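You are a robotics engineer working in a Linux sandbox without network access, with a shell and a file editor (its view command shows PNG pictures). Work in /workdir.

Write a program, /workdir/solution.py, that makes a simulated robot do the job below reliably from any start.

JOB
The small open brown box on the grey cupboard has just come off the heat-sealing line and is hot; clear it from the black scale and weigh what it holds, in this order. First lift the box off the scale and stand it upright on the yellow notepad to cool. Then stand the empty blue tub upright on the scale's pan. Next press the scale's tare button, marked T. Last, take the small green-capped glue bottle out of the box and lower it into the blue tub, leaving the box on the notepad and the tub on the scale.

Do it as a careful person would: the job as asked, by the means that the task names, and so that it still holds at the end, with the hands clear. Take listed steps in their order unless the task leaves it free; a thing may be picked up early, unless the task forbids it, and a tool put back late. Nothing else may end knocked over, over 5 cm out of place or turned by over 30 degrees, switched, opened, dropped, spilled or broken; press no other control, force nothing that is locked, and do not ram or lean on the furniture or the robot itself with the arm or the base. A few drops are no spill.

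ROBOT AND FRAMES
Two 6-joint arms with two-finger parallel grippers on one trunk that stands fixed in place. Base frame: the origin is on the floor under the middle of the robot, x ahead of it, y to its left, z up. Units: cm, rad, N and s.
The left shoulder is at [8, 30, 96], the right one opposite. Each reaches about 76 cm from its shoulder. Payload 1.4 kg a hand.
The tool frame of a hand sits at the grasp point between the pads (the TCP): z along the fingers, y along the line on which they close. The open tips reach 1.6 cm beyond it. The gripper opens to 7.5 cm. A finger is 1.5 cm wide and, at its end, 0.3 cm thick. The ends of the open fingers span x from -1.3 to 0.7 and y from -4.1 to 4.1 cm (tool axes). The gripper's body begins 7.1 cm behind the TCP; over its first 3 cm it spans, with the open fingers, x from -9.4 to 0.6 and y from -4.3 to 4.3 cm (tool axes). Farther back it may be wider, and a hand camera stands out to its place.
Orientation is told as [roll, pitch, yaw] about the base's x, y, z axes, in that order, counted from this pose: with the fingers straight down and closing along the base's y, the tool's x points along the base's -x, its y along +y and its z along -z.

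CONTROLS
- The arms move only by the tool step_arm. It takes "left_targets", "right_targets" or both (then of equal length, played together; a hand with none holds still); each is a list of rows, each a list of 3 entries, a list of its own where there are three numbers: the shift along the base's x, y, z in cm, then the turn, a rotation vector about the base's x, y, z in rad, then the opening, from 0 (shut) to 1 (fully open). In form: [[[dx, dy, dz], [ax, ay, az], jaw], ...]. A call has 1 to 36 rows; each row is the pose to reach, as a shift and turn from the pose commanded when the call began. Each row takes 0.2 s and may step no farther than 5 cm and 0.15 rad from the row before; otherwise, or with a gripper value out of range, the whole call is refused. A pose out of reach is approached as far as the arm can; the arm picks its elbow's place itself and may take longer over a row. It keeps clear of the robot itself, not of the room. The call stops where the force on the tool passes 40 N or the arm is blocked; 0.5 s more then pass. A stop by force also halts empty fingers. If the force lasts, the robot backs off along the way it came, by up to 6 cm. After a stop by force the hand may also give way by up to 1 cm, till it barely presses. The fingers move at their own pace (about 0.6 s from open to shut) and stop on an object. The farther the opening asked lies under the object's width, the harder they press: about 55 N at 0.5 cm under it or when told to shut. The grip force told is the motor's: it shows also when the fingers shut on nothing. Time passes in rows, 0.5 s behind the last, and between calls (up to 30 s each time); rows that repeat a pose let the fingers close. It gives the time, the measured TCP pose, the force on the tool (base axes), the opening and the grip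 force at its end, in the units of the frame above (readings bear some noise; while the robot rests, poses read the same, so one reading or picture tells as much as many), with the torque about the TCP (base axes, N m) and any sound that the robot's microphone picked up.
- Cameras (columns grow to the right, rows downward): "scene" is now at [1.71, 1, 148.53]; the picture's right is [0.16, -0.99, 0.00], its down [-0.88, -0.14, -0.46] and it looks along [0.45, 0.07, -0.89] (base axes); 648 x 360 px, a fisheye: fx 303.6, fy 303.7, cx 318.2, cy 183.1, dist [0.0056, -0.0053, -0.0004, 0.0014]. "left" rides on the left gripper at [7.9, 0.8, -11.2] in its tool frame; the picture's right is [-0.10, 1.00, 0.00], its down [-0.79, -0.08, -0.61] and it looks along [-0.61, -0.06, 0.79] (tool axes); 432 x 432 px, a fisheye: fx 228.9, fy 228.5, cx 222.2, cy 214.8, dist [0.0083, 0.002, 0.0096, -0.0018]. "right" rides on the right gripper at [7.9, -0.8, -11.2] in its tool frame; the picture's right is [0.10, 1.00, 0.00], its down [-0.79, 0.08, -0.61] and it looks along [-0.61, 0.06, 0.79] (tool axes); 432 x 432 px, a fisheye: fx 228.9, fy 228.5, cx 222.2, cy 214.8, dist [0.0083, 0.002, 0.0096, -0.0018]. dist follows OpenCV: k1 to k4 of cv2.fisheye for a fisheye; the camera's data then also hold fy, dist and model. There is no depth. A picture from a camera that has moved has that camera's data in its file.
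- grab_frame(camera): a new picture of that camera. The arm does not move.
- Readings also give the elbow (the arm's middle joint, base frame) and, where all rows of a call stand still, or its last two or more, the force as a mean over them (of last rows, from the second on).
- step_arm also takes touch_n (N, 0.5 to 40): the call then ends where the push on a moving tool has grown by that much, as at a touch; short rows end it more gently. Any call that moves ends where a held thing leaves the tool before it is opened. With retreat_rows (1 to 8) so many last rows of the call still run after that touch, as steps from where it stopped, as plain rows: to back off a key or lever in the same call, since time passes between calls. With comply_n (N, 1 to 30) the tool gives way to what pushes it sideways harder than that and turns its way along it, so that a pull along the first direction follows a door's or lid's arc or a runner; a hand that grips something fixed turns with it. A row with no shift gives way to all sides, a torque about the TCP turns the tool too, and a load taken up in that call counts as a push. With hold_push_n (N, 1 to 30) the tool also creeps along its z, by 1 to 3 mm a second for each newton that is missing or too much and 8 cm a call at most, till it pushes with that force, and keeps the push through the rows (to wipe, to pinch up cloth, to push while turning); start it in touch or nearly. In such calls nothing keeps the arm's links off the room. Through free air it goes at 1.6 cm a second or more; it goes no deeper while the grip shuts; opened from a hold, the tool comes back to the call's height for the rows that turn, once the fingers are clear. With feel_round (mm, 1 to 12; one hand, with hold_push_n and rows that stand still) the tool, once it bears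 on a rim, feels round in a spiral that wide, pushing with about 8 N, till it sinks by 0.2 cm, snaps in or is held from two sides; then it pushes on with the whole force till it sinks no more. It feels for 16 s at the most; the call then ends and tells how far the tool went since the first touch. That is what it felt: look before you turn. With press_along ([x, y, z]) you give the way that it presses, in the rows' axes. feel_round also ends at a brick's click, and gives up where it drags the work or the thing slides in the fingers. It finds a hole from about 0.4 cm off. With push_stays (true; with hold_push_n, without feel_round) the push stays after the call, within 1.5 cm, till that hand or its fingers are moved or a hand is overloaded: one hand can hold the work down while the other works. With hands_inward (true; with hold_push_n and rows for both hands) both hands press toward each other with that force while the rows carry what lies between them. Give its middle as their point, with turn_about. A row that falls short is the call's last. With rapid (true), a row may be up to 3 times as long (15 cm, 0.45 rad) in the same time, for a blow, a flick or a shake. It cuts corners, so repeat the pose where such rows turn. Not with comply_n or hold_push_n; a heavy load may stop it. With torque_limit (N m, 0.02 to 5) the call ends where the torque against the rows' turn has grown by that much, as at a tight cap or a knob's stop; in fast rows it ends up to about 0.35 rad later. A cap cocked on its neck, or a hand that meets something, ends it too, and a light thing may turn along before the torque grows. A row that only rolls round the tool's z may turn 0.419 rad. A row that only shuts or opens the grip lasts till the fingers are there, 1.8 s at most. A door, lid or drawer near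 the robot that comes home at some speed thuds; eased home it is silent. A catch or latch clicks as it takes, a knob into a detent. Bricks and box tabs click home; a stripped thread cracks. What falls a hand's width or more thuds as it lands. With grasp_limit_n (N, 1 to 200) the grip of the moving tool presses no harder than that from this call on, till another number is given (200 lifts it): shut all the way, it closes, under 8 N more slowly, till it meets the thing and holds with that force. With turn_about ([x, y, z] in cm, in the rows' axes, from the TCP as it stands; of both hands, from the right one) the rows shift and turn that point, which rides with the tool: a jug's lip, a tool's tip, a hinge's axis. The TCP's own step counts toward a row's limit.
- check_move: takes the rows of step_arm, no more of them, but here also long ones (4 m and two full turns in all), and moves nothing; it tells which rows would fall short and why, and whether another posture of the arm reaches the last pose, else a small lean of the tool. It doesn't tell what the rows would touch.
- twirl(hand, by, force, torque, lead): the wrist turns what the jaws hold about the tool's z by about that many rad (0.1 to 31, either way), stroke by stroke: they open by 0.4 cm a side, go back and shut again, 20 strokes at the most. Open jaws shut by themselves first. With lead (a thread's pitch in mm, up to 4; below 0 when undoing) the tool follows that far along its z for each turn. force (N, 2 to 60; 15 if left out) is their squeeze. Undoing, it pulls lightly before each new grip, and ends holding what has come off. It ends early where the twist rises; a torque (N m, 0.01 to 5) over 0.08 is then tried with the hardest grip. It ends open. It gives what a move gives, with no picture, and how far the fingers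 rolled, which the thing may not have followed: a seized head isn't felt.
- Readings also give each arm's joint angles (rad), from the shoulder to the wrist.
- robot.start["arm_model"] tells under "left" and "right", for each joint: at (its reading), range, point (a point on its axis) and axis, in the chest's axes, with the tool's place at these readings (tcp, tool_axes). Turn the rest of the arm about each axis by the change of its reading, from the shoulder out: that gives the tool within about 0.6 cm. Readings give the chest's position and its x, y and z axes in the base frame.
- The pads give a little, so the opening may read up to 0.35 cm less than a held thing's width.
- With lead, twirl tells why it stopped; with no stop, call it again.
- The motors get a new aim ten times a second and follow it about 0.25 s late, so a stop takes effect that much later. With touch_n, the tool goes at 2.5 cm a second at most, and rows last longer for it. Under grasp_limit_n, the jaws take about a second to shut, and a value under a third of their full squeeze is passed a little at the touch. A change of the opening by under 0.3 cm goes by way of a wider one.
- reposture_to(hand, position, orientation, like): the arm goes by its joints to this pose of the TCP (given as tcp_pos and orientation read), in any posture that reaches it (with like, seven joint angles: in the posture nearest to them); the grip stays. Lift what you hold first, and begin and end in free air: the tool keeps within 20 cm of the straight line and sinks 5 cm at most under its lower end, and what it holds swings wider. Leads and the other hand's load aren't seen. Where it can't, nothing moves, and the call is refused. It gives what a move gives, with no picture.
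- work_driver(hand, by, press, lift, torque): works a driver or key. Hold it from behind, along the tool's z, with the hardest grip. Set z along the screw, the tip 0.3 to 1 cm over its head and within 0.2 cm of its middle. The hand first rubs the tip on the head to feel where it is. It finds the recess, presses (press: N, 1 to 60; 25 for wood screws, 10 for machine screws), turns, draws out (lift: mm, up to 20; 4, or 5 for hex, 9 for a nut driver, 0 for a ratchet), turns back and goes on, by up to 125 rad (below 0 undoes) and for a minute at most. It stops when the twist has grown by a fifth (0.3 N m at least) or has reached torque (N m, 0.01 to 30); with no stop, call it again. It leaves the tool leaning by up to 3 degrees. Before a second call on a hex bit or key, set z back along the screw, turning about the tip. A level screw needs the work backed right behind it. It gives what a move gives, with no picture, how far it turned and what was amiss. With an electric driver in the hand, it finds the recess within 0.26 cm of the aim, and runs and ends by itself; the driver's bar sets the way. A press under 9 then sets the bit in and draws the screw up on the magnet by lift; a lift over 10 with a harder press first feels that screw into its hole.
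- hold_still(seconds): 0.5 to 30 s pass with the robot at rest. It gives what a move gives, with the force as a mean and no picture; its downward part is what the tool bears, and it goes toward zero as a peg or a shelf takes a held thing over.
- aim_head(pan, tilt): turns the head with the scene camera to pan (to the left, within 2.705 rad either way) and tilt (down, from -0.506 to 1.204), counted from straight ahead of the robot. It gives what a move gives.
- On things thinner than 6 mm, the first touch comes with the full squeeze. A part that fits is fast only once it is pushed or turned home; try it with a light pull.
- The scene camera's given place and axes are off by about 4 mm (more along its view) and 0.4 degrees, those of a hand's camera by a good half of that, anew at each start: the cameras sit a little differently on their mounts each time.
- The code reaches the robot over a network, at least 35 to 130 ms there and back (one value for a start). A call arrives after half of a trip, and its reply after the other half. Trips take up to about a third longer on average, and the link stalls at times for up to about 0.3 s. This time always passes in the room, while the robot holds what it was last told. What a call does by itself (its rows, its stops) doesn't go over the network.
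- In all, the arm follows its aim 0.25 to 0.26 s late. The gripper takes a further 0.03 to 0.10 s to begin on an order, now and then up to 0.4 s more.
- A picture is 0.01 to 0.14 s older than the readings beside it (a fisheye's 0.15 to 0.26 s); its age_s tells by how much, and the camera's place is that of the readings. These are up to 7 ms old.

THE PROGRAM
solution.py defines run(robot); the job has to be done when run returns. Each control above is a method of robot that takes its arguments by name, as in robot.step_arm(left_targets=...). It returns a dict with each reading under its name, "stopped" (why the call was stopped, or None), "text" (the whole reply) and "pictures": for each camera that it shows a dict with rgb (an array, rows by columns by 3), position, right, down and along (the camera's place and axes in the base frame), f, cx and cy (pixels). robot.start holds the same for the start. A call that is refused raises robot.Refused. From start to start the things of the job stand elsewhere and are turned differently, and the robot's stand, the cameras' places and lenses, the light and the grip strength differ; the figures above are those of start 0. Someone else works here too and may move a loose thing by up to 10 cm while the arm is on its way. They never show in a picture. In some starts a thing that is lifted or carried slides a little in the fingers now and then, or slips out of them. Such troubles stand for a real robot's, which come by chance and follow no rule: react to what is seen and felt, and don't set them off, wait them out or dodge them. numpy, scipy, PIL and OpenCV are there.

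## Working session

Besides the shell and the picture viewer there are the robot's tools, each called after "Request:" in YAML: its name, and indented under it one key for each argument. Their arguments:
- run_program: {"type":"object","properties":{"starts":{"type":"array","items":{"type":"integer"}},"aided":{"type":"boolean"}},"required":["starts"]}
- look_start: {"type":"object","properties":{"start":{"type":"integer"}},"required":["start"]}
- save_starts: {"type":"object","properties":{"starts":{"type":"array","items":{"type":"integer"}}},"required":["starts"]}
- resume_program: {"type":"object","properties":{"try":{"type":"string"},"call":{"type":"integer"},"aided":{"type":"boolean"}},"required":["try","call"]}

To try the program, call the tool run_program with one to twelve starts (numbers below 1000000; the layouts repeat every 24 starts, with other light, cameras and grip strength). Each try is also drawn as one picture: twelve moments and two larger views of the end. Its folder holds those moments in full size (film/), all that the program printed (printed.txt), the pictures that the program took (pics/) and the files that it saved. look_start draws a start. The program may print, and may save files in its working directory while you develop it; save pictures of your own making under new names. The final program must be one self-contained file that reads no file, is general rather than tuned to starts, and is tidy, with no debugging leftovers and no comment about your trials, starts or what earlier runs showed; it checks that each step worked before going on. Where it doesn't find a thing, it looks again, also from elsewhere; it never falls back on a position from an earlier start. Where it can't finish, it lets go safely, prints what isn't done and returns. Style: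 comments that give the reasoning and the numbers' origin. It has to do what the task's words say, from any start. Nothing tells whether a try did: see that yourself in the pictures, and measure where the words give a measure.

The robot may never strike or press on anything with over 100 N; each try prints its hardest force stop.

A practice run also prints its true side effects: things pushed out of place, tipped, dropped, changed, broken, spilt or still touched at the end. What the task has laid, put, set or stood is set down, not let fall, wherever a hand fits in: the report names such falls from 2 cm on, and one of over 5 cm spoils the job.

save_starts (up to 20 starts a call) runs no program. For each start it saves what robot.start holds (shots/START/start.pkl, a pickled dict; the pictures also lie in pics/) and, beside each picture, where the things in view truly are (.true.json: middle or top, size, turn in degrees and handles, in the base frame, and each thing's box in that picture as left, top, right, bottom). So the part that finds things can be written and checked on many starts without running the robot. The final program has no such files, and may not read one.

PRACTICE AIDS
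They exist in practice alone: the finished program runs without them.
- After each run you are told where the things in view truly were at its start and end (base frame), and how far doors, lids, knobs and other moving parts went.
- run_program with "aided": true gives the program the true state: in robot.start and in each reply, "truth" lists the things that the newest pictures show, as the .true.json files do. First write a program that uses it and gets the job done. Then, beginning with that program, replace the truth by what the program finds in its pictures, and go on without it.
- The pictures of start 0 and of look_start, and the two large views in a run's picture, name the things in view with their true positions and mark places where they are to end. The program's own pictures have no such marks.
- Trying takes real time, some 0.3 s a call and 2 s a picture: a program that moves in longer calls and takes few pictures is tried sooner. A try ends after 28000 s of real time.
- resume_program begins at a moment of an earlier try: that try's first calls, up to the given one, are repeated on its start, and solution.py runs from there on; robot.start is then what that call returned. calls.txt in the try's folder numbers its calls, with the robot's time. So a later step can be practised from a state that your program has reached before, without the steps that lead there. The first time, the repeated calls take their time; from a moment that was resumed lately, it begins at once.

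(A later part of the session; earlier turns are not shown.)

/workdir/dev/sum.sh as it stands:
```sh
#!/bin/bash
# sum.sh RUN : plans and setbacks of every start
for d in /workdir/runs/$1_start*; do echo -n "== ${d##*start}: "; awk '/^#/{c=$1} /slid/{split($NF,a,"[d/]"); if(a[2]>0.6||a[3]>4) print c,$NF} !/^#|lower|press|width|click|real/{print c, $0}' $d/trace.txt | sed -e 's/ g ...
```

Request:
run_program:
  starts: [106,107,108,201,203,206,208,211,212,213,214,215]
  aided: true

```text
start 106: the program ran to its end; ended at 491 s after 344 calls; force stops 0; side effects: none; picture: runs/014_start106/film.png
truly, at the start (base frame, cm): small open box middle [64.8, 12.7, 89.9], turned 0.0 degrees; notepad middle [74.1, -10.6, 82.4], turned -84.0 degrees; blue tub middle [72.8, 40.7, 86.4], turned -138.0 degrees; kitchen scale pan top [64.8, 12.7, 83.8], turned -90.0 degrees; kitchen scale tare button middle [54.4, 7.2, 83.9], slid to -0.0 (shut 0.0, open 0.2); glue bottle middle [64.8, 12.7, 89.4], turned 0.0 degrees; label backing sheet middle [57.0, 31.0, 82.0], turned 0.0 degrees; shipping label middle [57.0, 28.3, 82.1], turned 0.0 degrees; shipping label middle [57.0, 33.7, 82.1], turned 0.0 degrees; shipping label middle [57.0, 22.9, 82.1], turned 0.0 degrees; crossed-out label middle [57.0, 39.1, 82.1], turned 0.0 degrees; kitchen scale middle [63.0, 12.7, 82.9], turned -90.0 degrees; left grey cupboard door middle [47.7, 47.3, 65.0], turned to 0.0 degrees (shut 0.0, open 108.0); lid middle [64.8, 12.7, 93.9], turned 0.0 degrees; right grey cupboard door middle [47.7, -7.3, 65.0], turned to 0.0 degrees (shut 0.0, open 108.0)
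truly, at the end (base frame, cm): small open box middle [67.7, -11.0, 88.9], turned -84.0 degrees; notepad middle [74.1, -10.6, 82.4], turned -84.0 degrees; blue tub middle [65.6, 12.3, 88.2], turned -179.0 degrees; kitchen scale pan top [64.8, 12.7, 83.8], turned -90.0 degrees; kitchen scale tare button middle [54.4, 7.2, 83.9], slid to -0.0 (shut 0.0, open 0.2); glue bottle middle [66.3, 11.9, 89.5], turned -39.0 degrees; blue tray top [65.6, 12.3, 84.2], turned -179.0 degrees; crossed-out label middle [57.0, 39.1, 82.1], turned 0.0 degrees; shipping label middle [57.0, 33.7, 82.1], turned 0.0 degrees; label backing sheet middle [57.0, 31.0, 82.0], turned 0.0 degrees; shipping label middle [57.0, 28.3, 82.1], turned 0.0 degrees; shipping label middle [57.0, 22.9, 82.1], turned 0.0 degrees
truly, parts that move: kitchen scale tare button slides from 0 (shut) to 2 (open) mm: -0 at the start, -0 to 2 on the way, -0 at the end; left grey cupboard door turns from 0 (shut) to 108 (open) degrees: 0 at the start, 0 to 0 on the way, 0 at the end; right grey cupboard door turns from 0 (shut) to 108 (open) degrees: 0 at the start, 0 to 0 on the way, 0 at the end

start 107: the program ran to its end; ended at 331 s after 243 calls; force stops 0; side effects: none; picture: runs/014_start107/film.png
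truly, at the start (base frame, cm): small open box middle [64.8, 14.7, 89.9], turned 0.0 degrees; notepad middle [76.5, -10.8, 82.4], turned -96.0 degrees; blue tub middle [68.8, 43.9, 86.4], turned -7.0 degrees; kitchen scale pan top [64.8, 14.7, 83.8], turned -90.0 degrees; kitchen scale tare button middle [54.4, 9.2, 83.9], slid to -0.0 (shut 0.0, open 0.2); glue bottle middle [64.8, 14.7, 89.4], turned 0.0 degrees; blue tray top [68.8, 43.9, 82.4], turned -7.0 degrees; label backing sheet middle [57.0, 31.0, 82.0], turned 0.0 degrees; shipping label middle [57.0, 28.3, 82.0], turned 0.0 degrees; shipping label middle [57.0, 33.7, 82.1], turned 0.0 degrees; shipping label middle [57.0, 22.9, 82.0], turned 0.0 degrees; crossed-out label middle [57.0, 39.1, 82.1], turned 0.0 degrees; kitchen scale middle [63.0, 14.7, 82.9], turned -90.0 degrees; lid middle [64.8, 14.7, 94.0], turned 0.0 degrees; left grey cupboard door middle [47.7, 47.3, 65.0], turned to 0.0 degrees (shut 0.0, open 108.0); right grey cupboard door middle [47.7, -7.3, 65.0], turned to 0.0 degrees (shut 0.0, open 108.0)
truly, at the end (base frame, cm): small open box middle [70.8, -13.5, 88.9], turned 5.0 degrees; notepad middle [76.5, -10.8, 82.4], turned -96.0 degrees; blue tub middle [65.4, 14.9, 88.2], turned 1.0 degrees; kitchen scale pan top [64.8, 14.7, 83.8], turned -90.0 degrees; kitchen scale tare button middle [54.4, 9.2, 83.9], slid to -0.0 (shut 0.0, open 0.2); blue tray top [65.4, 14.9, 84.2], turned 1.0 degrees; crossed-out label middle [57.0, 39.1, 82.1], turned 0.0 degrees; shipping label middle [57.0, 33.7, 82.0], turned 0.0 degrees; label backing sheet middle [57.0, 31.0, 82.0], turned 0.0 degrees; shipping label middle [57.0, 28.3, 82.0], turned 0.0 degrees; shipping label middle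 [57.0, 22.9, 82.0], turned 0.0 degrees; left grey cupboard door middle [47.7, 47.3, 65.0], turned to 0.0 degrees (shut 0.0, open 108.0)
truly, parts that move: kitchen scale tare button slides from 0 (shut) to 2 (open) mm: -0 at the start, -0 to 1.9 on the way, -0 at the end; left grey cupboard door turns from 0 (shut) to 108 (open) degrees: 0 at the start, 0 to 0 on the way, 0 at the end; right grey cupboard door turns from 0 (shut) to 108 (open) degrees: 0 at the start, 0 to 0 on the way, 0 at the end

start 108: the program ran to its end; ended at 136 s after 77 calls; force stops 2, the hardest at 40 N; side effects: open box is still touched; picture: runs/014_start108/film.png
truly, at the start (base frame, cm): small open box middle [64.8, 17.3, 89.9], turned 0.0 degrees; notepad middle [65.8, -18.6, 82.4], turned 2.0 degrees; blue tub middle [72.9, 43.4, 86.4], turned 110.0 degrees; kitchen scale pan top [64.8, 17.3, 83.8], turned -90.0 degrees; kitchen scale tare button middle [54.4, 11.8, 83.9], slid to -0.0 (shut 0.0, open 0.2); glue bottle middle [64.8, 17.3, 89.4], turned 0.0 degrees; shipping label middle [57.0, 28.3, 82.0], turned 0.0 degrees; label backing sheet middle [57.0, 31.0, 82.0], turned 0.0 degrees; shipping label middle [57.0, 33.7, 82.0], turned 0.0 degrees; crossed-out label middle [57.0, 39.1, 82.0], turned 0.0 degrees; kitchen scale middle [63.0, 17.3, 82.9], turned -90.0 degrees; lid middle [64.8, 17.3, 94.0], turned 0.0 degrees; left grey cupboard door middle [47.7, 47.3, 65.0], turned to 0.0 degrees (shut 0.0, open 108.0); right grey cupboard door middle [47.7, -7.3, 65.0], turned to 0.0 degrees (shut 0.0, open 108.0)
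truly, at the end (base frame, cm): small open box middle [60.2, -11.9, 90.4], turned -77.0 degrees; notepad middle [65.8, -18.6, 82.4], turned 2.0 degrees; blue tub middle [72.9, 43.4, 86.4], turned 110.0 degrees; kitchen scale pan top [64.8, 17.3, 83.8], turned -90.0 degrees; kitchen scale tare button middle [54.4, 11.8, 83.9], slid to -0.0 (shut 0.0, open 0.2); blue tray top [72.9, 43.4, 82.4], turned 110.0 degrees; lid middle [63.6, -15.9, 93.4], turned -67.0 degrees; right grey cupboard door middle [47.7, -7.3, 65.0], turned to 0.0 degrees (shut 0.0, open 108.0); kitchen scale middle [63.0, 17.3, 82.9], turned -90.0 degrees; shipping label middle [57.0, 28.3, 82.0], turned 0.0 degrees; label backing sheet middle [57.0, 31.0, 82.0], turned 0.0 degrees
truly, parts that move: kitchen scale tare button slides from 0 (shut) to 2 (open) mm: -0 at the start, -0 to -0 on the way, -0 at the end; left grey cupboard door turns from 0 (shut) to 108 (open) degrees: 0 at the start, 0 to 0 on the way, 0 at the end; right grey cupboard door turns from 0 (shut) to 108 (open) degrees: 0 at the start, 0 to 0 on the way, 0 at the end

start 201: the program ran to its end; ended at 422 s after 284 calls; force stops 0; side effects: none; picture: runs/014_start201/film.png
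truly, at the start (base frame, cm): small open box middle [64.8, 18.3, 89.9], turned 0.0 degrees; notepad middle [71.8, -8.6, 82.4], turned -109.0 degrees; blue tub middle [67.3, 41.6, 86.4], turned 113.0 degrees; kitchen scale pan top [64.8, 18.3, 83.8], turned -90.0 degrees; kitchen scale tare button middle [54.4, 12.8, 83.9], slid to -0.0 (shut 0.0, open 0.2); glue bottle middle [64.8, 18.3, 89.4], turned 0.0 degrees; blue tray top [67.3, 41.6, 82.4], turned 113.0 degrees; shipping label middle [57.0, 27.9, 82.1], turned 0.0 degrees; shipping label middle [57.0, 33.3, 82.1], turned 0.0 degrees; label backing sheet middle [57.0, 36.0, 82.0], turned 0.0 degrees; shipping label middle [57.0, 38.7, 82.1], turned 0.0 degrees; crossed-out label middle [57.0, 44.1, 82.1], turned 0.0 degrees; kitchen scale middle [63.0, 18.3, 82.9], turned -90.0 degrees; lid middle [64.8, 18.3, 94.0], turned 0.0 degrees; left grey cupboard door middle [47.7, 52.3, 65.0], turned to 0.0 degrees (shut 0.0, open 108.0); right grey cupboard door middle [47.7, -2.3, 65.0], turned to 0.0 degrees (shut 0.0, open 108.0)
truly, at the end (base frame, cm): small open box middle [65.5, -9.4, 88.9], turned -49.0 degrees; notepad middle [71.8, -8.6, 82.4], turned -109.0 degrees; blue tub middle [65.3, 18.2, 88.2], turned 89.0 degrees; kitchen scale pan top [64.8, 18.3, 83.8], turned -90.0 degrees; kitchen scale tare button middle [54.4, 12.8, 83.9], slid to -0.0 (shut 0.0, open 0.2); glue bottle middle [65.7, 18.2, 89.5], turned -42.0 degrees; blue tray top [65.3, 18.2, 84.2], turned 89.0 degrees; crossed-out label middle [57.0, 44.1, 82.1], turned 0.0 degrees; shipping label middle [57.0, 38.7, 82.1], turned 0.0 degrees; label backing sheet middle [57.0, 36.0, 82.0], turned 0.0 degrees; shipping label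 middle [57.0, 33.3, 82.1], turned 0.0 degrees; shipping label middle [57.0, 27.9, 82.1], turned 0.0 degrees; lid middle [65.7, 18.2, 94.1], turned -42.0 degrees
truly, parts that move: kitchen scale tare button slides from 0 (shut) to 2 (open) mm: -0 at the start, -0 to 2 on the way, -0 at the end; left grey cupboard door turns from 0 (shut) to 108 (open) degrees: 0 at the start, 0 to 0 on the way, 0 at the end; right grey cupboard door turns from 0 (shut) to 108 (open) degrees: 0 at the start, 0 to 0 on the way, 0 at the end

start 203: the program ran to its end; ended at 257 s after 188 calls; force stops 0; side effects: none; picture: runs/014_start203/film.png
truly, at the start (base frame, cm): small open box middle [64.8, 14.7, 89.9], turned 0.0 degrees; notepad middle [76.5, -10.8, 82.4], turned -96.0 degrees; blue tub middle [68.8, 43.9, 86.4], turned -7.0 degrees; kitchen scale pan top [64.8, 14.7, 83.8], turned -90.0 degrees; kitchen scale tare button middle [54.4, 9.2, 83.9], slid to -0.0 (shut 0.0, open 0.2); glue bottle middle [64.8, 14.7, 89.4], turned 0.0 degrees; blue tray top [68.8, 43.9, 82.4], turned -7.0 degrees; label backing sheet middle [57.0, 31.0, 82.0], turned 0.0 degrees; shipping label middle [57.0, 28.3, 82.0], turned 0.0 degrees; shipping label middle [57.0, 33.7, 82.1], turned 0.0 degrees; shipping label middle [57.0, 22.9, 82.0], turned 0.0 degrees; crossed-out label middle [57.0, 39.1, 82.1], turned 0.0 degrees; kitchen scale middle [63.0, 14.7, 82.9], turned -90.0 degrees; lid middle [64.8, 14.7, 94.0], turned 0.0 degrees; left grey cupboard door middle [47.7, 47.3, 65.0], turned to 0.0 degrees (shut 0.0, open 108.0); right grey cupboard door middle [47.7, -7.3, 65.0], turned to 0.0 degrees (shut 0.0, open 108.0)
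truly, at the end (base frame, cm): small open box middle [68.4, -4.3, 88.9], turned -6.0 degrees; notepad middle [76.5, -10.8, 82.4], turned -96.0 degrees; blue tub middle [65.3, 15.0, 88.2], turned 0.0 degrees; kitchen scale pan top [64.8, 14.7, 83.8], turned -90.0 degrees; kitchen scale tare button middle [54.4, 9.2, 83.9], slid to -0.0 (shut 0.0, open 0.2); blue tray top [65.3, 15.0, 84.2], turned 0.0 degrees; crossed-out label middle [57.0, 39.1, 82.1], turned 0.0 degrees; shipping label middle [57.0, 33.7, 82.0], turned 0.0 degrees; label backing sheet middle [57.0, 31.0, 82.0], turned 0.0 degrees; shipping label middle [57.0, 28.3, 82.0], turned 0.0 degrees; shipping label middle [57.0, 22.9, 82.0], turned 0.0 degrees; left grey cupboard door middle [47.7, 47.3, 65.0], turned to 0.0 degrees (shut 0.0, open 108.0)
truly, parts that move: kitchen scale tare button slides from 0 (shut) to 2 (open) mm: -0 at the start, -0 to 1.3 on the way, -0 at the end; left grey cupboard door turns from 0 (shut) to 108 (open) degrees: 0 at the start, 0 to 0 on the way, 0 at the end; right grey cupboard door turns from 0 (shut) to 108 (open) degrees: 0 at the start, 0 to 0 on the way, 0 at the end

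start 206: the program ran to its end; ended at 344 s after 227 calls; force stops 0; side effects: none; picture: runs/014_start206/film.png
truly, at the start (base frame, cm): small open box middle [64.8, 17.5, 89.9], turned 0.0 degrees; notepad middle [64.8, -7.9, 82.4], turned 108.0 degrees; blue tub middle [73.8, 45.7, 86.4], turned -123.0 degrees; kitchen scale pan top [64.8, 17.5, 83.8], turned -90.0 degrees; kitchen scale tare button middle [54.4, 12.0, 83.9], slid to -0.0 (shut 0.0, open 0.2); glue bottle middle [64.8, 17.5, 89.4], turned 0.0 degrees; shipping label middle [57.0, 28.3, 82.0], turned 0.0 degrees; label backing sheet middle [57.0, 31.0, 82.0], turned 0.0 degrees; shipping label middle [57.0, 33.7, 82.0], turned 0.0 degrees; crossed-out label middle [57.0, 39.1, 82.0], turned 0.0 degrees; kitchen scale middle [63.0, 17.5, 82.9], turned -90.0 degrees; lid middle [64.8, 17.5, 94.0], turned 0.0 degrees; left grey cupboard door middle [47.7, 47.3, 65.0], turned to 0.0 degrees (shut 0.0, open 108.0); right grey cupboard door middle [47.7, -7.3, 65.0], turned to 0.0 degrees (shut 0.0, open 108.0)
truly, at the end (base frame, cm): small open box middle [59.2, -10.2, 88.9], turned -52.0 degrees; notepad middle [64.8, -7.9, 82.4], turned 108.0 degrees; blue tub middle [65.6, 17.2, 88.2], turned 179.0 degrees; kitchen scale pan top [64.8, 17.5, 83.8], turned -90.0 degrees; kitchen scale tare button middle [54.4, 12.0, 83.9], slid to -0.0 (shut 0.0, open 0.2); glue bottle middle [66.0, 17.1, 89.5], turned -11.0 degrees; blue tray top [65.6, 17.2, 84.2], turned 179.0 degrees; crossed-out label middle [57.0, 39.1, 82.0], turned 0.0 degrees; shipping label middle [57.0, 33.7, 82.0], turned 0.0 degrees; label backing sheet middle [57.0, 31.0, 82.0], turned 0.0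 degrees; shipping label middle [57.0, 28.3, 82.0], turned 0.0 degrees; lid middle [66.0, 17.1, 94.1], turned -11.0 degrees; left grey cupboard door middle [47.7, 47.3, 65.0], turned to 0.0 degrees (shut 0.0, open 108.0)
truly, parts that move: kitchen scale tare button slides from 0 (shut) to 2 (open) mm: -0 at the start, -0 to 1.1 on the way, -0 at the end; left grey cupboard door turns from 0 (shut) to 108 (open) degrees: 0 at the start, 0 to 0 on the way, 0 at the end; right grey cupboard door turns from 0 (shut) to 108 (open) degrees: 0 at the start, 0 to 0 on the way, 0 at the end

start 208: the program ran to its end; ended at 319 s after 226 calls; force stops 0; side effects: none; picture: runs/014_start208/film.png
truly, at the start (base frame, cm): small open box middle [64.8, -1.1, 89.9], turned 0.0 degrees; notepad middle [62.0, -24.6, 82.4], turned 101.0 degrees; blue tub middle [74.5, 28.6, 86.4], turned 100.0 degrees; kitchen scale pan top [64.8, -1.1, 83.8], turned -90.0 degrees; kitchen scale tare button middle [54.4, -6.6, 83.9], slid to -0.0 (shut 0.0, open 0.2); glue bottle middle [64.8, -1.1, 89.4], turned 0.0 degrees; blue tray top [74.5, 28.6, 82.4], turned 100.0 degrees; crossed-out label middle [57.0, 19.1, 82.0], turned 0.0 degrees; shipping label middle [57.0, 13.7, 82.0], turned 0.0 degrees; right grey cupboard door middle [47.7, -27.3, 65.0], turned to 0.0 degrees (shut 0.0, open 108.0); left grey cupboard door middle [47.7, 27.3, 65.0], turned to 0.0 degrees (shut 0.0, open 108.0); label backing sheet middle [57.0, 11.0, 82.0], turned 0.0 degrees; shipping label middle [57.0, 8.3, 82.0], turned 0.0 degrees; sponge middle [64.5, 50.8, 83.6]; shipping label middle [57.0, 2.9, 82.0], turned 0.0 degrees; kitchen scale middle [63.0, -1.1, 82.9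], turned -90.0 degrees
truly, at the end (base frame, cm): small open box middle [62.4, -24.6, 88.9], turned 3.0 degrees; notepad middle [62.0, -24.6, 82.4], turned 101.0 degrees; blue tub middle [65.5, -1.6, 88.2], turned 77.0 degrees; kitchen scale pan top [64.8, -1.1, 83.8], turned -90.0 degrees; kitchen scale tare button middle [54.4, -6.6, 83.9], slid to -0.0 (shut 0.0, open 0.2); glue bottle middle [65.6, -2.7, 89.5], turned 28.0 degrees; blue tray top [65.5, -1.6, 84.2], turned 77.0 degrees; sponge middle [64.5, 50.8, 83.6]; crossed-out label middle [57.0, 19.1, 82.0], turned 0.0 degrees; right grey cupboard door middle [47.7, -27.3, 65.0], turned to 0.0 degrees (shut 0.0, open 108.0)
truly, parts that move: kitchen scale tare button slides from 0 (shut) to 2 (open) mm: -0 at the start, -0 to 2 on the way, -0 at the end; right grey cupboard door turns from 0 (shut) to 108 (open) degrees: 0 at the start, 0 to 0 on the way, 0 at the end; left grey cupboard door turns from 0 (shut) to 108 (open) degrees: 0 at the start, 0 to 0 on the way, 0 at the end

start 211: the program ran to its end; ended at 316 s after 219 calls; force stops 0; side effects: none; picture: runs/014_start211/film.png
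truly, at the start (base frame, cm): small open box middle [64.8, 16.9, 89.9], turned 0.0 degrees; notepad middle [58.6, -17.7, 82.4], turned -169.0 degrees; blue tub middle [73.4, 36.1, 86.4], turned 3.0 degrees; kitchen scale pan top [64.8, 16.9, 83.8], turned -90.0 degrees; kitchen scale tare button middle [54.4, 11.4, 83.9], slid to -0.0 (shut 0.0, open 0.2); glue bottle middle [64.8, 16.9, 89.4], turned 0.0 degrees; label backing sheet middle [57.0, 31.0, 82.0], turned 0.0 degrees; shipping label middle [57.0, 28.3, 82.0], turned 0.0 degrees; shipping label middle [57.0, 33.7, 82.0], turned 0.0 degrees; shipping label middle [57.0, 22.9, 82.0], turned 0.0 degrees; crossed-out label middle [57.0, 39.1, 82.1], turned 0.0 degrees; kitchen scale middle [63.0, 16.9, 82.9], turned -90.0 degrees; lid middle [64.8, 16.9, 94.0], turned 0.0 degrees; left grey cupboard door middle [47.7, 47.3, 65.0], turned to 0.0 degrees (shut 0.0, open 108.0); right grey cupboard door middle [47.7, -7.3, 65.0], turned to 0.0 degrees (shut 0.0, open 108.0)
truly, at the end (base frame, cm): small open box middle [56.9, -13.4, 88.9], turned -48.0 degrees; notepad middle [58.6, -17.7, 82.4], turned -169.0 degrees; blue tub middle [65.0, 17.4, 88.2], turned 1.0 degrees; kitchen scale pan top [64.8, 16.9, 83.8], turned -90.0 degrees; kitchen scale tare button middle [54.4, 11.4, 83.9], slid to -0.0 (shut 0.0, open 0.2); glue bottle middle [65.4, 17.3, 89.5], turned -9.0 degrees; blue tray top [65.0, 17.4, 84.2], turned 1.0 degrees; crossed-out label middle [57.0, 39.1, 82.0], turned 0.0 degrees; shipping label middle [57.0, 33.7, 82.0], turned 0.0 degrees; label backing sheet middle [57.0, 31.0, 82.0], turned 0.0 degrees; shipping label middle [57.0, 28.3, 82.0], turned 0.0 degrees; lid middle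 [65.4, 17.3, 94.1], turned -9.0 degrees; left grey cupboard door middle [47.7, 47.3, 65.0], turned to 0.0 degrees (shut 0.0, open 108.0)
truly, parts that move: kitchen scale tare button slides from 0 (shut) to 2 (open) mm: -0 at the start, -0 to 0.8 on the way, -0 at the end; left grey cupboard door turns from 0 (shut) to 108 (open) degrees: 0 at the start, 0 to 0 on the way, 0 at the end; right grey cupboard door turns from 0 (shut) to 108 (open) degrees: 0 at the start, 0 to 0 on the way, 0 at the end

start 212: the program ran to its end; ended at 396 s after 273 calls; force stops 0; side effects: none; picture: runs/014_start212/film.png
truly, at the start (base frame, cm): small open box middle [64.8, 12.8, 89.9], turned 0.0 degrees; notepad middle [68.8, -13.6, 82.4], turned -82.0 degrees; blue tub middle [71.8, 35.4, 86.4], turned 119.0 degrees; kitchen scale pan top [64.8, 12.8, 83.8], turned -90.0 degrees; kitchen scale tare button middle [54.4, 7.3, 83.9], slid to -0.0 (shut 0.0, open 0.2); blue tray top [71.8, 35.4, 82.4], turned 119.0 degrees; shipping label middle [57.0, 28.7, 82.0], turned 0.0 degrees; label backing sheet middle [57.0, 26.0, 82.0], turned 0.0 degrees; crossed-out label middle [57.0, 34.1, 82.0], turned 0.0 degrees; shipping label middle [57.0, 23.3, 82.0], turned 0.0 degrees; left grey cupboard door middle [47.7, 42.3, 65.0], turned to 0.0 degrees (shut 0.0, open 108.0); kitchen scale middle [63.0, 12.8, 82.9], turned -90.0 degrees; right grey cupboard door middle [47.7, -12.3, 65.0], turned to 0.0 degrees (shut 0.0, open 108.0); lid middle [64.8, 12.8, 94.0], turned 0.0 degrees; sponge middle [64.5, 65.8, 83.6]
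truly, at the end (base frame, cm): small open box middle [62.9, -14.5, 88.9], turned -62.0 degrees; notepad middle [68.8, -13.6, 82.4], turned -82.0 degrees; blue tub middle [65.5, 12.3, 88.2], turned 88.0 degrees; kitchen scale pan top [64.8, 12.8, 83.8], turned -90.0 degrees; kitchen scale tare button middle [54.4, 7.3, 83.9], slid to -0.0 (shut 0.0, open 0.2); glue bottle middle [66.1, 12.3, 89.5], turned -42.0 degrees; blue tray top [65.5, 12.3, 84.2], turned 88.0 degrees; crossed-out label middle [57.0, 34.1, 82.0], turned 0.0 degrees; shipping label middle [57.0, 28.7, 82.0], turned 0.0 degrees; label backing sheet middle [57.0, 26.0, 82.0], turned 0.0 degrees; shipping label middle [57.0, 23.3, 82.0], turned 0.0 degrees; left grey cupboard door middle [47.7, 42.3, 65.0], turned to 0.0 degrees (shut 0.0, open 108.0); sponge middle [64.5, 65.8, 83.6]
truly, parts that move: kitchen scale tare button slides from 0 (shut) to 2 (open) mm: -0 at the start, -0 to 2 on the way, -0 at the end; left grey cupboard door turns from 0 (shut) to 108 (open) degrees: 0 at the start, 0 to 0 on the way, 0 at the end; right grey cupboard door turns from 0 (shut) to 108 (open) degrees: 0 at the start, 0 to 0 on the way, 0 at the end

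start 213: the program ran to its end; ended at 417 s after 274 calls; force stops 0; side effects: none; picture: runs/014_start213/film.png
truly, at the start (base frame, cm): small open box middle [64.8, 15.9, 89.9], turned 0.0 degrees; notepad middle [75.4, -6.7, 82.4], turned 94.0 degrees; blue tub middle [74.3, 36.9, 86.4], turned 44.0 degrees; kitchen scale pan top [64.8, 15.9, 83.8], turned -90.0 degrees; kitchen scale tare button middle [54.4, 10.4, 83.9], slid to -0.0 (shut 0.0, open 0.2); glue bottle middle [64.8, 15.9, 89.4], turned 0.0 degrees; label backing sheet middle [57.0, 31.0, 82.0], turned 0.0 degrees; shipping label middle [57.0, 28.3, 82.0], turned 0.0 degrees; shipping label middle [57.0, 33.7, 82.0], turned 0.0 degrees; shipping label middle [57.0, 22.9, 82.0], turned 0.0 degrees; crossed-out label middle [57.0, 39.1, 82.1], turned 0.0 degrees; kitchen scale middle [63.0, 15.9, 82.9], turned -90.0 degrees; lid middle [64.8, 15.9, 94.0], turned 0.0 degrees; left grey cupboard door middle [47.7, 47.3, 65.0], turned to 0.0 degrees (shut 0.0, open 108.0); right grey cupboard door middle [47.7, -7.3, 65.0], turned to 0.0 degrees (shut 0.0, open 108.0)
truly, at the end (base frame, cm): small open box middle [68.1, -6.0, 88.9], turned -66.0 degrees; notepad middle [75.4, -6.7, 82.4], turned 94.0 degrees; blue tub middle [65.4, 15.6, 88.2], turned -1.0 degrees; kitchen scale pan top [64.8, 15.9, 83.8], turned -90.0 degrees; kitchen scale tare button middle [54.4, 10.4, 83.9], slid to -0.0 (shut 0.0, open 0.2); glue bottle middle [65.7, 15.6, 89.5], turned -41.0 degrees; blue tray top [65.4, 15.6, 84.2], turned -1.0 degrees; crossed-out label middle [57.0, 39.1, 82.0], turned 0.0 degrees; shipping label middle [57.0, 33.7, 82.0], turned 0.0 degrees; label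 backing sheet middle [57.0, 31.0, 82.0], turned 0.0 degrees; shipping label middle [57.0, 28.3, 82.0], turned 0.0 degrees; lid middle [65.7, 15.6, 94.1], turned -41.0 degrees; left grey cupboard door middle [47.7, 47.3, 65.0], turned to 0.0 degrees (shut 0.0, open 108.0)
truly, parts that move: kitchen scale tare button slides from 0 (shut) to 2 (open) mm: -0 at the start, -0 to 2 on the way, -0 at the end; left grey cupboard door turns from 0 (shut) to 108 (open) degrees: 0 at the start, 0 to 0 on the way, 0 at the end; right grey cupboard door turns from 0 (shut) to 108 (open) degrees: 0 at the start, 0 to 0 on the way, 0 at the end

start 214: the program ran to its end; ended at 319 s after 215 calls; force stops 0; side effects: none; picture: runs/014_start214/film.png
truly, at the start (base frame, cm): small open box middle [64.8, 3.7, 89.9], turned 0.0 degrees; notepad middle [72.4, -31.0, 82.4], turned -152.0 degrees; blue tub middle [73.4, 38.4, 86.4], turned -116.0 degrees; kitchen scale pan top [64.8, 3.7, 83.8], turned -90.0 degrees; kitchen scale tare button middle [54.4, -1.8, 83.9], slid to -0.0 (shut 0.0, open 0.2); glue bottle middle [64.8, 3.7, 89.4], turned 0.0 degrees; blue tray top [73.4, 38.4, 82.4], turned -116.0 degrees; crossed-out label middle [57.0, 29.1, 82.1], turned 0.0 degrees; shipping label middle [57.0, 23.7, 82.1], turned 0.0 degrees; label backing sheet middle [57.0, 21.0, 82.0], turned 0.0 degrees; shipping label middle [57.0, 18.3, 82.1], turned 0.0 degrees; shipping label middle [57.0, 12.9, 82.1], turned 0.0 degrees; left grey cupboard door middle [47.7, 37.3, 65.0], turned to 0.0 degrees (shut 0.0, open 108.0); right grey cupboard door middle [47.7, -17.3, 65.0], turned to 0.0 degrees (shut 0.0, open 108.0); kitchen scale middle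 [63.0, 3.7, 82.9], turned -90.0 degrees; lid middle [64.8, 3.7, 94.0], turned 0.0 degrees
truly, at the end (base frame, cm): small open box middle [71.3, -27.9, 88.9], turned 7.0 degrees; notepad middle [72.4, -31.0, 82.4], turned -153.0 degrees; blue tub middle [65.3, 3.5, 88.2], turned -132.0 degrees; kitchen scale pan top [64.8, 3.7, 83.8], turned -90.0 degrees; kitchen scale tare button middle [54.4, -1.8, 83.9], slid to -0.0 (shut 0.0, open 0.2); glue bottle middle [64.8, 2.5, 89.5], turned 38.0 degrees; blue tray top [65.3, 3.5, 84.2], turned -132.0 degrees; crossed-out label middle [57.0, 29.1, 82.1], turned 0.0 degrees; shipping label middle [57.0, 23.7, 82.1], turned 0.0 degrees; label backing sheet middle [57.0, 21.0, 82.0], turned 0.0 degrees; sponge middle [64.5, 60.8, 83.6]; shipping label middle [57.0, 18.3, 82.1], turned 0.0 degrees; left grey cupboard door middle [47.7, 37.3, 65.0], turned to 0.0 degrees (shut 0.0, open 108.0)
truly, parts that move: kitchen scale tare button slides from 0 (shut) to 2 (open) mm: -0 at the start, -0 to 2 on the way, -0 at the end; left grey cupboard door turns from 0 (shut) to 108 (open) degrees: 0 at the start, 0 to 0 on the way, 0 at the end; right grey cupboard door turns from 0 (shut) to 108 (open) degrees: 0 at the start, 0 to 0 on the way, 0 at the end

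start 215: the program ran to its end; ended at 390 s after 250 calls; force stops 0; side effects: blue tray is still touched; picture: runs/014_start215/film.png
truly, at the start (base frame, cm): small open box middle [64.8, 16.3, 89.9], turned 0.0 degrees; notepad middle [65.8, -21.1, 82.4], turned 129.0 degrees; blue tub middle [68.3, 40.2, 86.4], turned 134.0 degrees; kitchen scale pan top [64.8, 16.3, 83.8], turned -90.0 degrees; kitchen scale tare button middle [54.4, 10.8, 83.9], slid to -0.0 (shut 0.0, open 0.2); glue bottle middle [64.8, 16.3, 89.4], turned 0.0 degrees; blue tray top [68.3, 40.2, 82.4], turned 134.0 degrees; label backing sheet middle [57.0, 31.0, 82.0], turned 0.0 degrees; shipping label middle [57.0, 28.3, 82.0], turned 0.0 degrees; shipping label middle [57.0, 33.7, 82.0], turned 0.0 degrees; shipping label middle [57.0, 22.9, 82.0], turned 0.0 degrees; crossed-out label middle [57.0, 39.1, 82.1], turned 0.0 degrees; kitchen scale middle [63.0, 16.3, 82.9], turned -90.0 degrees; lid middle [64.8, 16.3, 94.0], turned 0.0 degrees; left grey cupboard door middle [47.7, 47.3, 65.0], turned to 0.0 degrees (shut 0.0, open 108.0); right grey cupboard door middle [47.7, -7.3, 65.0], turned to 0.0 degrees (shut 0.0, open 108.0)
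truly, at the end (base frame, cm): small open box middle [65.3, -21.8, 88.9], turned -60.0 degrees; notepad middle [65.8, -21.1, 82.4], turned 129.0 degrees; blue tub middle [64.5, 33.2, 87.7], turned 108.0 degrees; kitchen scale pan top [64.8, 16.2, 83.8], turned -90.0 degrees; kitchen scale tare button middle [54.4, 10.8, 83.9], slid to -0.0 (shut 0.0, open 0.2); blue tray top [64.2, 33.2, 83.7], turned 108.0 degrees; crossed-out label middle [57.0, 39.1, 82.1], turned 0.0 degrees; shipping label middle [57.0, 33.7, 82.0], turned 0.0 degrees; label backing sheet middle [57.0, 31.0, 82.0], turned 0.0 degrees; shipping label middle [57.0, 28.3, 82.0], turned 0.0 degrees; shipping label middle [57.0, 22.9, 82.0], turned 0.0 degrees; kitchen scale middle [63.0, 16.2, 82.9], turned -90.0 degrees; pen pot middle [87.0, 39.0, 86.9], turned 0.0 degrees; left grey cupboard door middle [47.7, 47.3, 65.0], turned to 0.0 degrees (shut 0.0, open 108.0); sponge middle [64.5, 70.8, 83.6]; mug middle [86.8, 69.3, 86.7], turned 0.0 degrees
truly, parts that move: kitchen scale tare button slides from 0 (shut) to 2 (open) mm: -0 at the start, -0 to -0 on the way, -0 at the end; left grey cupboard door turns from 0 (shut) to 108 (open) degrees: 0 at the start, 0 to 0 on the way, 0 at the end; right grey cupboard door turns from 0 (shut) to 108 (open) degrees: 0 at the start, 0 to 0 on the way, 0 at the end
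```

```bash
cd /workdir; dev/sum.sh 014
```

```text
== 106: #26 box Lg2.9p68|#82 box Rg2.9p56|#142 tub Lg3.8p68|#173 slid1.3/7|#226 bottle Rg3.4p52|#282 bottle Lg5.0p64|#344 DONE
== 107: #26 box Lg2.9p68|#80 box Rg2.9p64|#138 tub Lg3.8p56|#219 SB: No grip of the bottle is in reach.|#223 SB: No grip of the bottle is in reach.|#227 SB: No grip of the bottle is in reach.|#231 SB: No grip of the bottle is in reach.|#235 SB: No grip of the bottle is in reach.|#239 SB: No grip of the bottle is in reach.|#243 SB: No grip of the bottle is in reach.
== 108: #26 box Lg2.9p64|#51    call 55 stopped: stopped in row 26 (left hand): the force on the tool passed its limit at 40 N (the readings are from after the stop); the comm|#51 SB: The L arm's move was cut short (stopped in row 26 (left hand): the force on the tool passed its limit at 40 N (the readings are from after the|#60 SB: The L hand is held up.|#67 SB: The L hand is held up.|#74 SB: The L hand is held up.|#74    call 77 stopped: stopped in row 2 (left hand): the force on the tool passed its limit at 40 N (the readings are from after the stop); the comma|#74 CRASH Traceback (most recent call last):|#74   File "solution.py", line 1552, in work|#74     if self.advance():|#74        ~~~~~~~~~~~~^^|#74   File "solution.py", line 1535, in advance|#74     self.deliver()|#74     ~~~~~~~~~~~~^^|#74   File "solution.py", line 1462, in deliver|#74     self.go(arm, way.poses[:-1] + [shifted(way.poses[-1], 0.5 * UP)], CARRY)|#74     ~~~~~~~^^^^^^^^^^^^^^^^^^^^^^^^^^^^^^^^^^^^^^^^^^^^^^^^^^^^^^^^^^^^^^^^^|#74   File "solution.py", line 1257, in go|#74     self.check_free(arm)|#74     ~~~~~~~~~~~~~~~^^^^^|#74   File "solution.py", line 1266, in check_free|#74     raise SB(f"The {arm.name} hand is held up.")|#74 <run_path>.SB: The L hand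 is held up.|#74 |#74 During handling of the above exception, another exception occurred:|#74 |#74 Traceback (most recent call last):|#74   File "solution.py", line 1685, in run|#74     ~~~~~~~~^^^^^^^^^^|#74   File "solution.py", line 1565, in run|#74     Job(robot).work()|#74     ~~~~~~~~~~~~~~~^^|#74   File "solution.py", line 1561, in work|#74     self.ease(arm)|#74     ~~~~~~~~~^^^^^|#74   File "solution.py", line 1285, in ease|#74     self.steer(arm, np.r_[lag[:2], max(lag[2], 0), lag[3:] * (norm(lag[3:]) > rad(4))], FREE)|#74     ~~~~~~~~~~^^^^^^^^^^^^^^^^^^^^^^^^^^^^^^^^^^^^^^^^^^^^^^^^^^^^^^^^^^^^^^^^^^^^^^^^^^^^^^^|#74   File "solution.py", line 1248, in steer|#74     raise SB(f"The {arm.name} arm's move was cut short ({stopped}).")|#74 <run_path>.SB: The L arm's move was cut short (stopped in row 2 (left hand): the force on the tool passed its limit at 40 N (the readings are from|#74 
== 201: #26 box Lg2.9p68|#85 tub Lg3.8p52|#169 bottle Rg4.2p52|#230 bottle Lg5.0p64|#284 DONE
== 203: #26 box Lg2.9p68|#84 tub Lg3.8p56|#164 SB: No grip of the bottle is in reach.|#168 SB: No grip of the bottle is in reach.|#172 SB: No grip of the bottle is in reach.|#176 SB: No grip of the bottle is in reach.|#180 SB: No grip of the bottle is in reach.|#184 SB: No grip of the bottle is in reach.|#188 SB: No grip of the bottle is in reach.
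== 206: #26 box Lg2.9p60|#84 tub Lg3.8p68|#166 bottle Lg3.4p60|#227 DONE
== 208: #26 box Rg2.9p56|#93 tub Lg3.8p60|#172 bottle Rg3.4p56|#226 DONE
== 211: #26 box Lg2.9p60|#81 tub Lg3.8p64|#165 bottle Lg3.4p60|#219 DONE
== 212: #26 box Lg2.9p68|#82 tub Lg3.8p52|#164 bottle Rg5.0p44|#217 bottle Lg5.0p64|#273 DONE
== 213: #26 box Lg2.9p72|#84 tub Lg3.8p68|#166 bottle Rg3.4p56|#221 bottle Lg5.0p64|#274 DONE
== 214: #26 box Rg2.9p64|#78 tub Lg3.8p60|#163 bottle Rg3.4p56|#215 DONE
== 215: #26 box Lg2.9p48|#82 box Rg2.9p52|#144 tub Lg3.8p48|#148 SB: The tub is not where it was.|#158 tub Lg3.8p60|#185 slid1.3/2|#185    call 189 stopped: stopped in row 14 (left hand): the held thing L the tool; the commanded pose is now the measured one|#185 The tub has slipped out of the fingers.|#185 SB: The L arm's move was cut short (stopped in row 14 (left hand): the held thing left the tool; the commanded pose is now the measured one).|#200 tub Lg3.8p48|#222 SB: The L hand is held up.|#229 SB: The L hand is held up.|#236 SB: The L hand is held up.|#243 SB: The L hand is held up.|#249 SB: The L hand is held up.
```

```bash
cd /workdir/dev; export OMP_NUM_THREADS=1; cat topple.py; python3 topple.py 014; sed -n 1,200p ../runs/014_start108/trace.txt | cut -c1-260 | head -40
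```

```text
from see import *
import re
for d in sorted(glob.glob('/workdir/runs/*_start*')):
    if not os.path.exists(d+'/log.pkl') or (len(sys.argv)>1 and os.path.basename(d)[:3]<sys.argv[1]): continue
    try: log=pickle.load(open(d+'/log.pkl','rb'))
    except Exception as e: continue
    if isinstance(log,tuple): log=log[0]
    out=[];held=False;n=0
    for i,(nm,a,r) in enumerate(log):
        if nm!='step_arm' or 'truth' not in r: continue
        side='left' if 'left_targets' in a else 'right';rows=a[side+'_targets']
        T={t['name']:t for t in r['truth']}
        b=T.get('small open box');g=T.get('glue bottle') or T.get('lid')
        if b and 0.08<r[side+'_finger_gap']<0.3 and norm(np.array(r[side+'_tcp_pos'])-b['centre'])<11 and b['centre'][2]>89.95 or (b and g and abs(g.get('tilt',0))>3 and out and n<1):
            out.append('%d/%s'%(b.get('tilt',0),g.get('tilt',0) if g else '?'))
            if g and g.get('tilt',0)>20: n+=1
            if n>1: break
    print(os.path.basename(d),' '.join(out[:16]))
014_start106 2/2 2/2 2/2 2/2 2/2 2/2 2/2 2/2 1/1 1/1 1/1 1/1 0/0 1/1 1/1 2/2
014_start107 2/2 3/3 1/1 1/1 1/1 1/1 2/2 2/? 2/? 2/? 2/? 2/2 1/1 1/1 1/1 1/1
014_start108 2/2 2/2 1/1 1/1 1/1 7/37 1/28
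014_start201 2/2 2/2 2/2 2/2 1/1 2/2 1/1 1/1 1/1 1/1 1/1 0/10
014_start203 2/2 3/3 1/1 1/1 1/1 0/0 1/1 0/0 0/0 0/0 1/1
014_start206 2/2 2/2 1/1 2/2 1/1 1/1 1/1 1/1 0/4 0/6 0/7
014_start208 1/1 1/1 1/1 2/2 2/2 2/2 1/1 1/1 1/1 0/7 0/7 0/7 0/5
014_start211 1/1 2/2 2/2 1/1 1/1 1/1 1/1 0/4 0/4
014_start212 1/1 2/2 1/1 1/1 1/1 2/2 4/4 3/3 3/3 3/3 3/3 0/7
014_start213 2/2 2/2 1/1 1/1 1/1 2/2 1/1 1/1 2/2 1/1 1/1 0/10
014_start214 2/2 1/1 1/1 2/2 2/2 2/2 0/8 0/8 0/8 0/9 0/6 0/4
014_start215 1/1 1/1 1/1 1/1 0/0 0/0 0/? 0/? 1/? 1/? 1/? 1/? 1/? 1/? 2/? 2/?
#7 -
#12 l dh0.1/0.1 lag[-0.2  0.1  0.2]
#19 r dh0.0/0.1 lag[-0.  -0.1  0.1]
#26 l dh1.3/1.0 lag[-0.1  0.1  0.2]
PLAN box left > [ 63.7 -14.   82.8] gap 2.9 pitch 64 yaw -0 grip [-1.5 -4.  11.2] span 39.3/49.0 price 11.5
#31 l dh0.5/0.1 box[0:0,139:95](-0.1 0.0 0.0) lag[0. 0. 1.] off[-2.52 -0.15  5.23]/1
#36 l dh0.3/0.2 box[0:0,165:98](-0.1 0.1 0.0) lag[-0.2  0.   0.5] off[-2.07 -0.28  2.91]/1
#43 l dh0.2/0.3 box[0:0,203:98](-0.1 0.1 -0.0) lag[-0.3 -0.1  0.3] off[ 0.23 -0.21  0.32]/1
#51 l dh0.2/0.3 box[0:0,214:98](-0.2 0.0 0.1 tilt2) lag[-0.3 -0.  -1.9] off[ 0.16  0.07 -0.15]/1 HELD z85.55 lean2.1 gap0.21 slid0.1/1
   call 55 stopped: stopped in row 26 (left hand): the force on the tool passed its limit at 40 N (the readings are from after the stop); the commanded pose is now the measured one
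Setback: The left arm's move was cut short (stopped in row 26 (left hand): the force on the tool passed its limit at 40 N (the readings are from after the stop); the commanded pose is now the measured one).
#60 l dh0.8/0.3 box[39:100,216:98](-0.1 0.1 -0.2 tilt3) bot?[0:0,0:0](-4.3 3.3 0.8 tilt33) lag[-0.2  0.3  0.8] off[ 0.06  0.03 -0.12]/1 HELD z87.22 lean2.3 gap0.21 slid0.1/0
Setback: The left hand is held up.
#67 l dh0.3/0.5 box[46:100,214:98](0.0 0.0 -0.3 tilt6) bot?[0:0,0:0](-3.4 4.2 -0.1 tilt23) lag[-0.1  0.2  3.1] off[ 0.05  0.02 -0.11]/1 HELD z91.90 lean7.2 gap0.21 slid0.0/0
Setback: The left hand is held up.
#74 l dh0.5/0.4 box[39:97,215:98](-0.1 0.2 -0.2 tilt1) bot?[0:0,0:0](-4.0 3.7 0.6 tilt31) lag[-0.3  0.3  1.3] off[ 0.05 -0.03 -0.13]/1 HELD z87.31 lean0.2 gap0.21 slid0.1/0
Setback: The left hand is held up.
   call 77 stopped: stopped in row 2 (left hand): the force on the tool passed its limit at 40 N (the readings are from after the stop); the commanded pose is now the measured one
CRASH Traceback (most recent call last):
  File "solution.py", line 1552, in work
    if self.advance():
       ~~~~~~~~~~~~^^
  File "solution.py", line 1535, in advance
    self.deliver()
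    ~~~~~~~~~~~~^^
  File "solution.py", line 1462, in deliver
    self.go(arm, way.poses[:-1] + [shifted(way.poses[-1], 0.5 * UP)], CARRY)
    ~~~~~~~^^^^^^^^^^^^^^^^^^^^^^^^^^^^^^^^^^^^^^^^^^^^^^^^^^^^^^^^^^^^^^^^^
  File "solution.py", line 1257, in go
    self.check_free(arm)
    ~~~~~~~~~~~~~~~^^^^^
  File "solution.py", line 1266, in check_free
    raise Setback(f"The {arm.name} hand is held up.")
<run_path>.Setback: The left hand is held up.

During handling of the above exception, another exception occurred:

Traceback (most recent call last):
  File "solution.py", line 1685, in run
    real_run(recorder)
```

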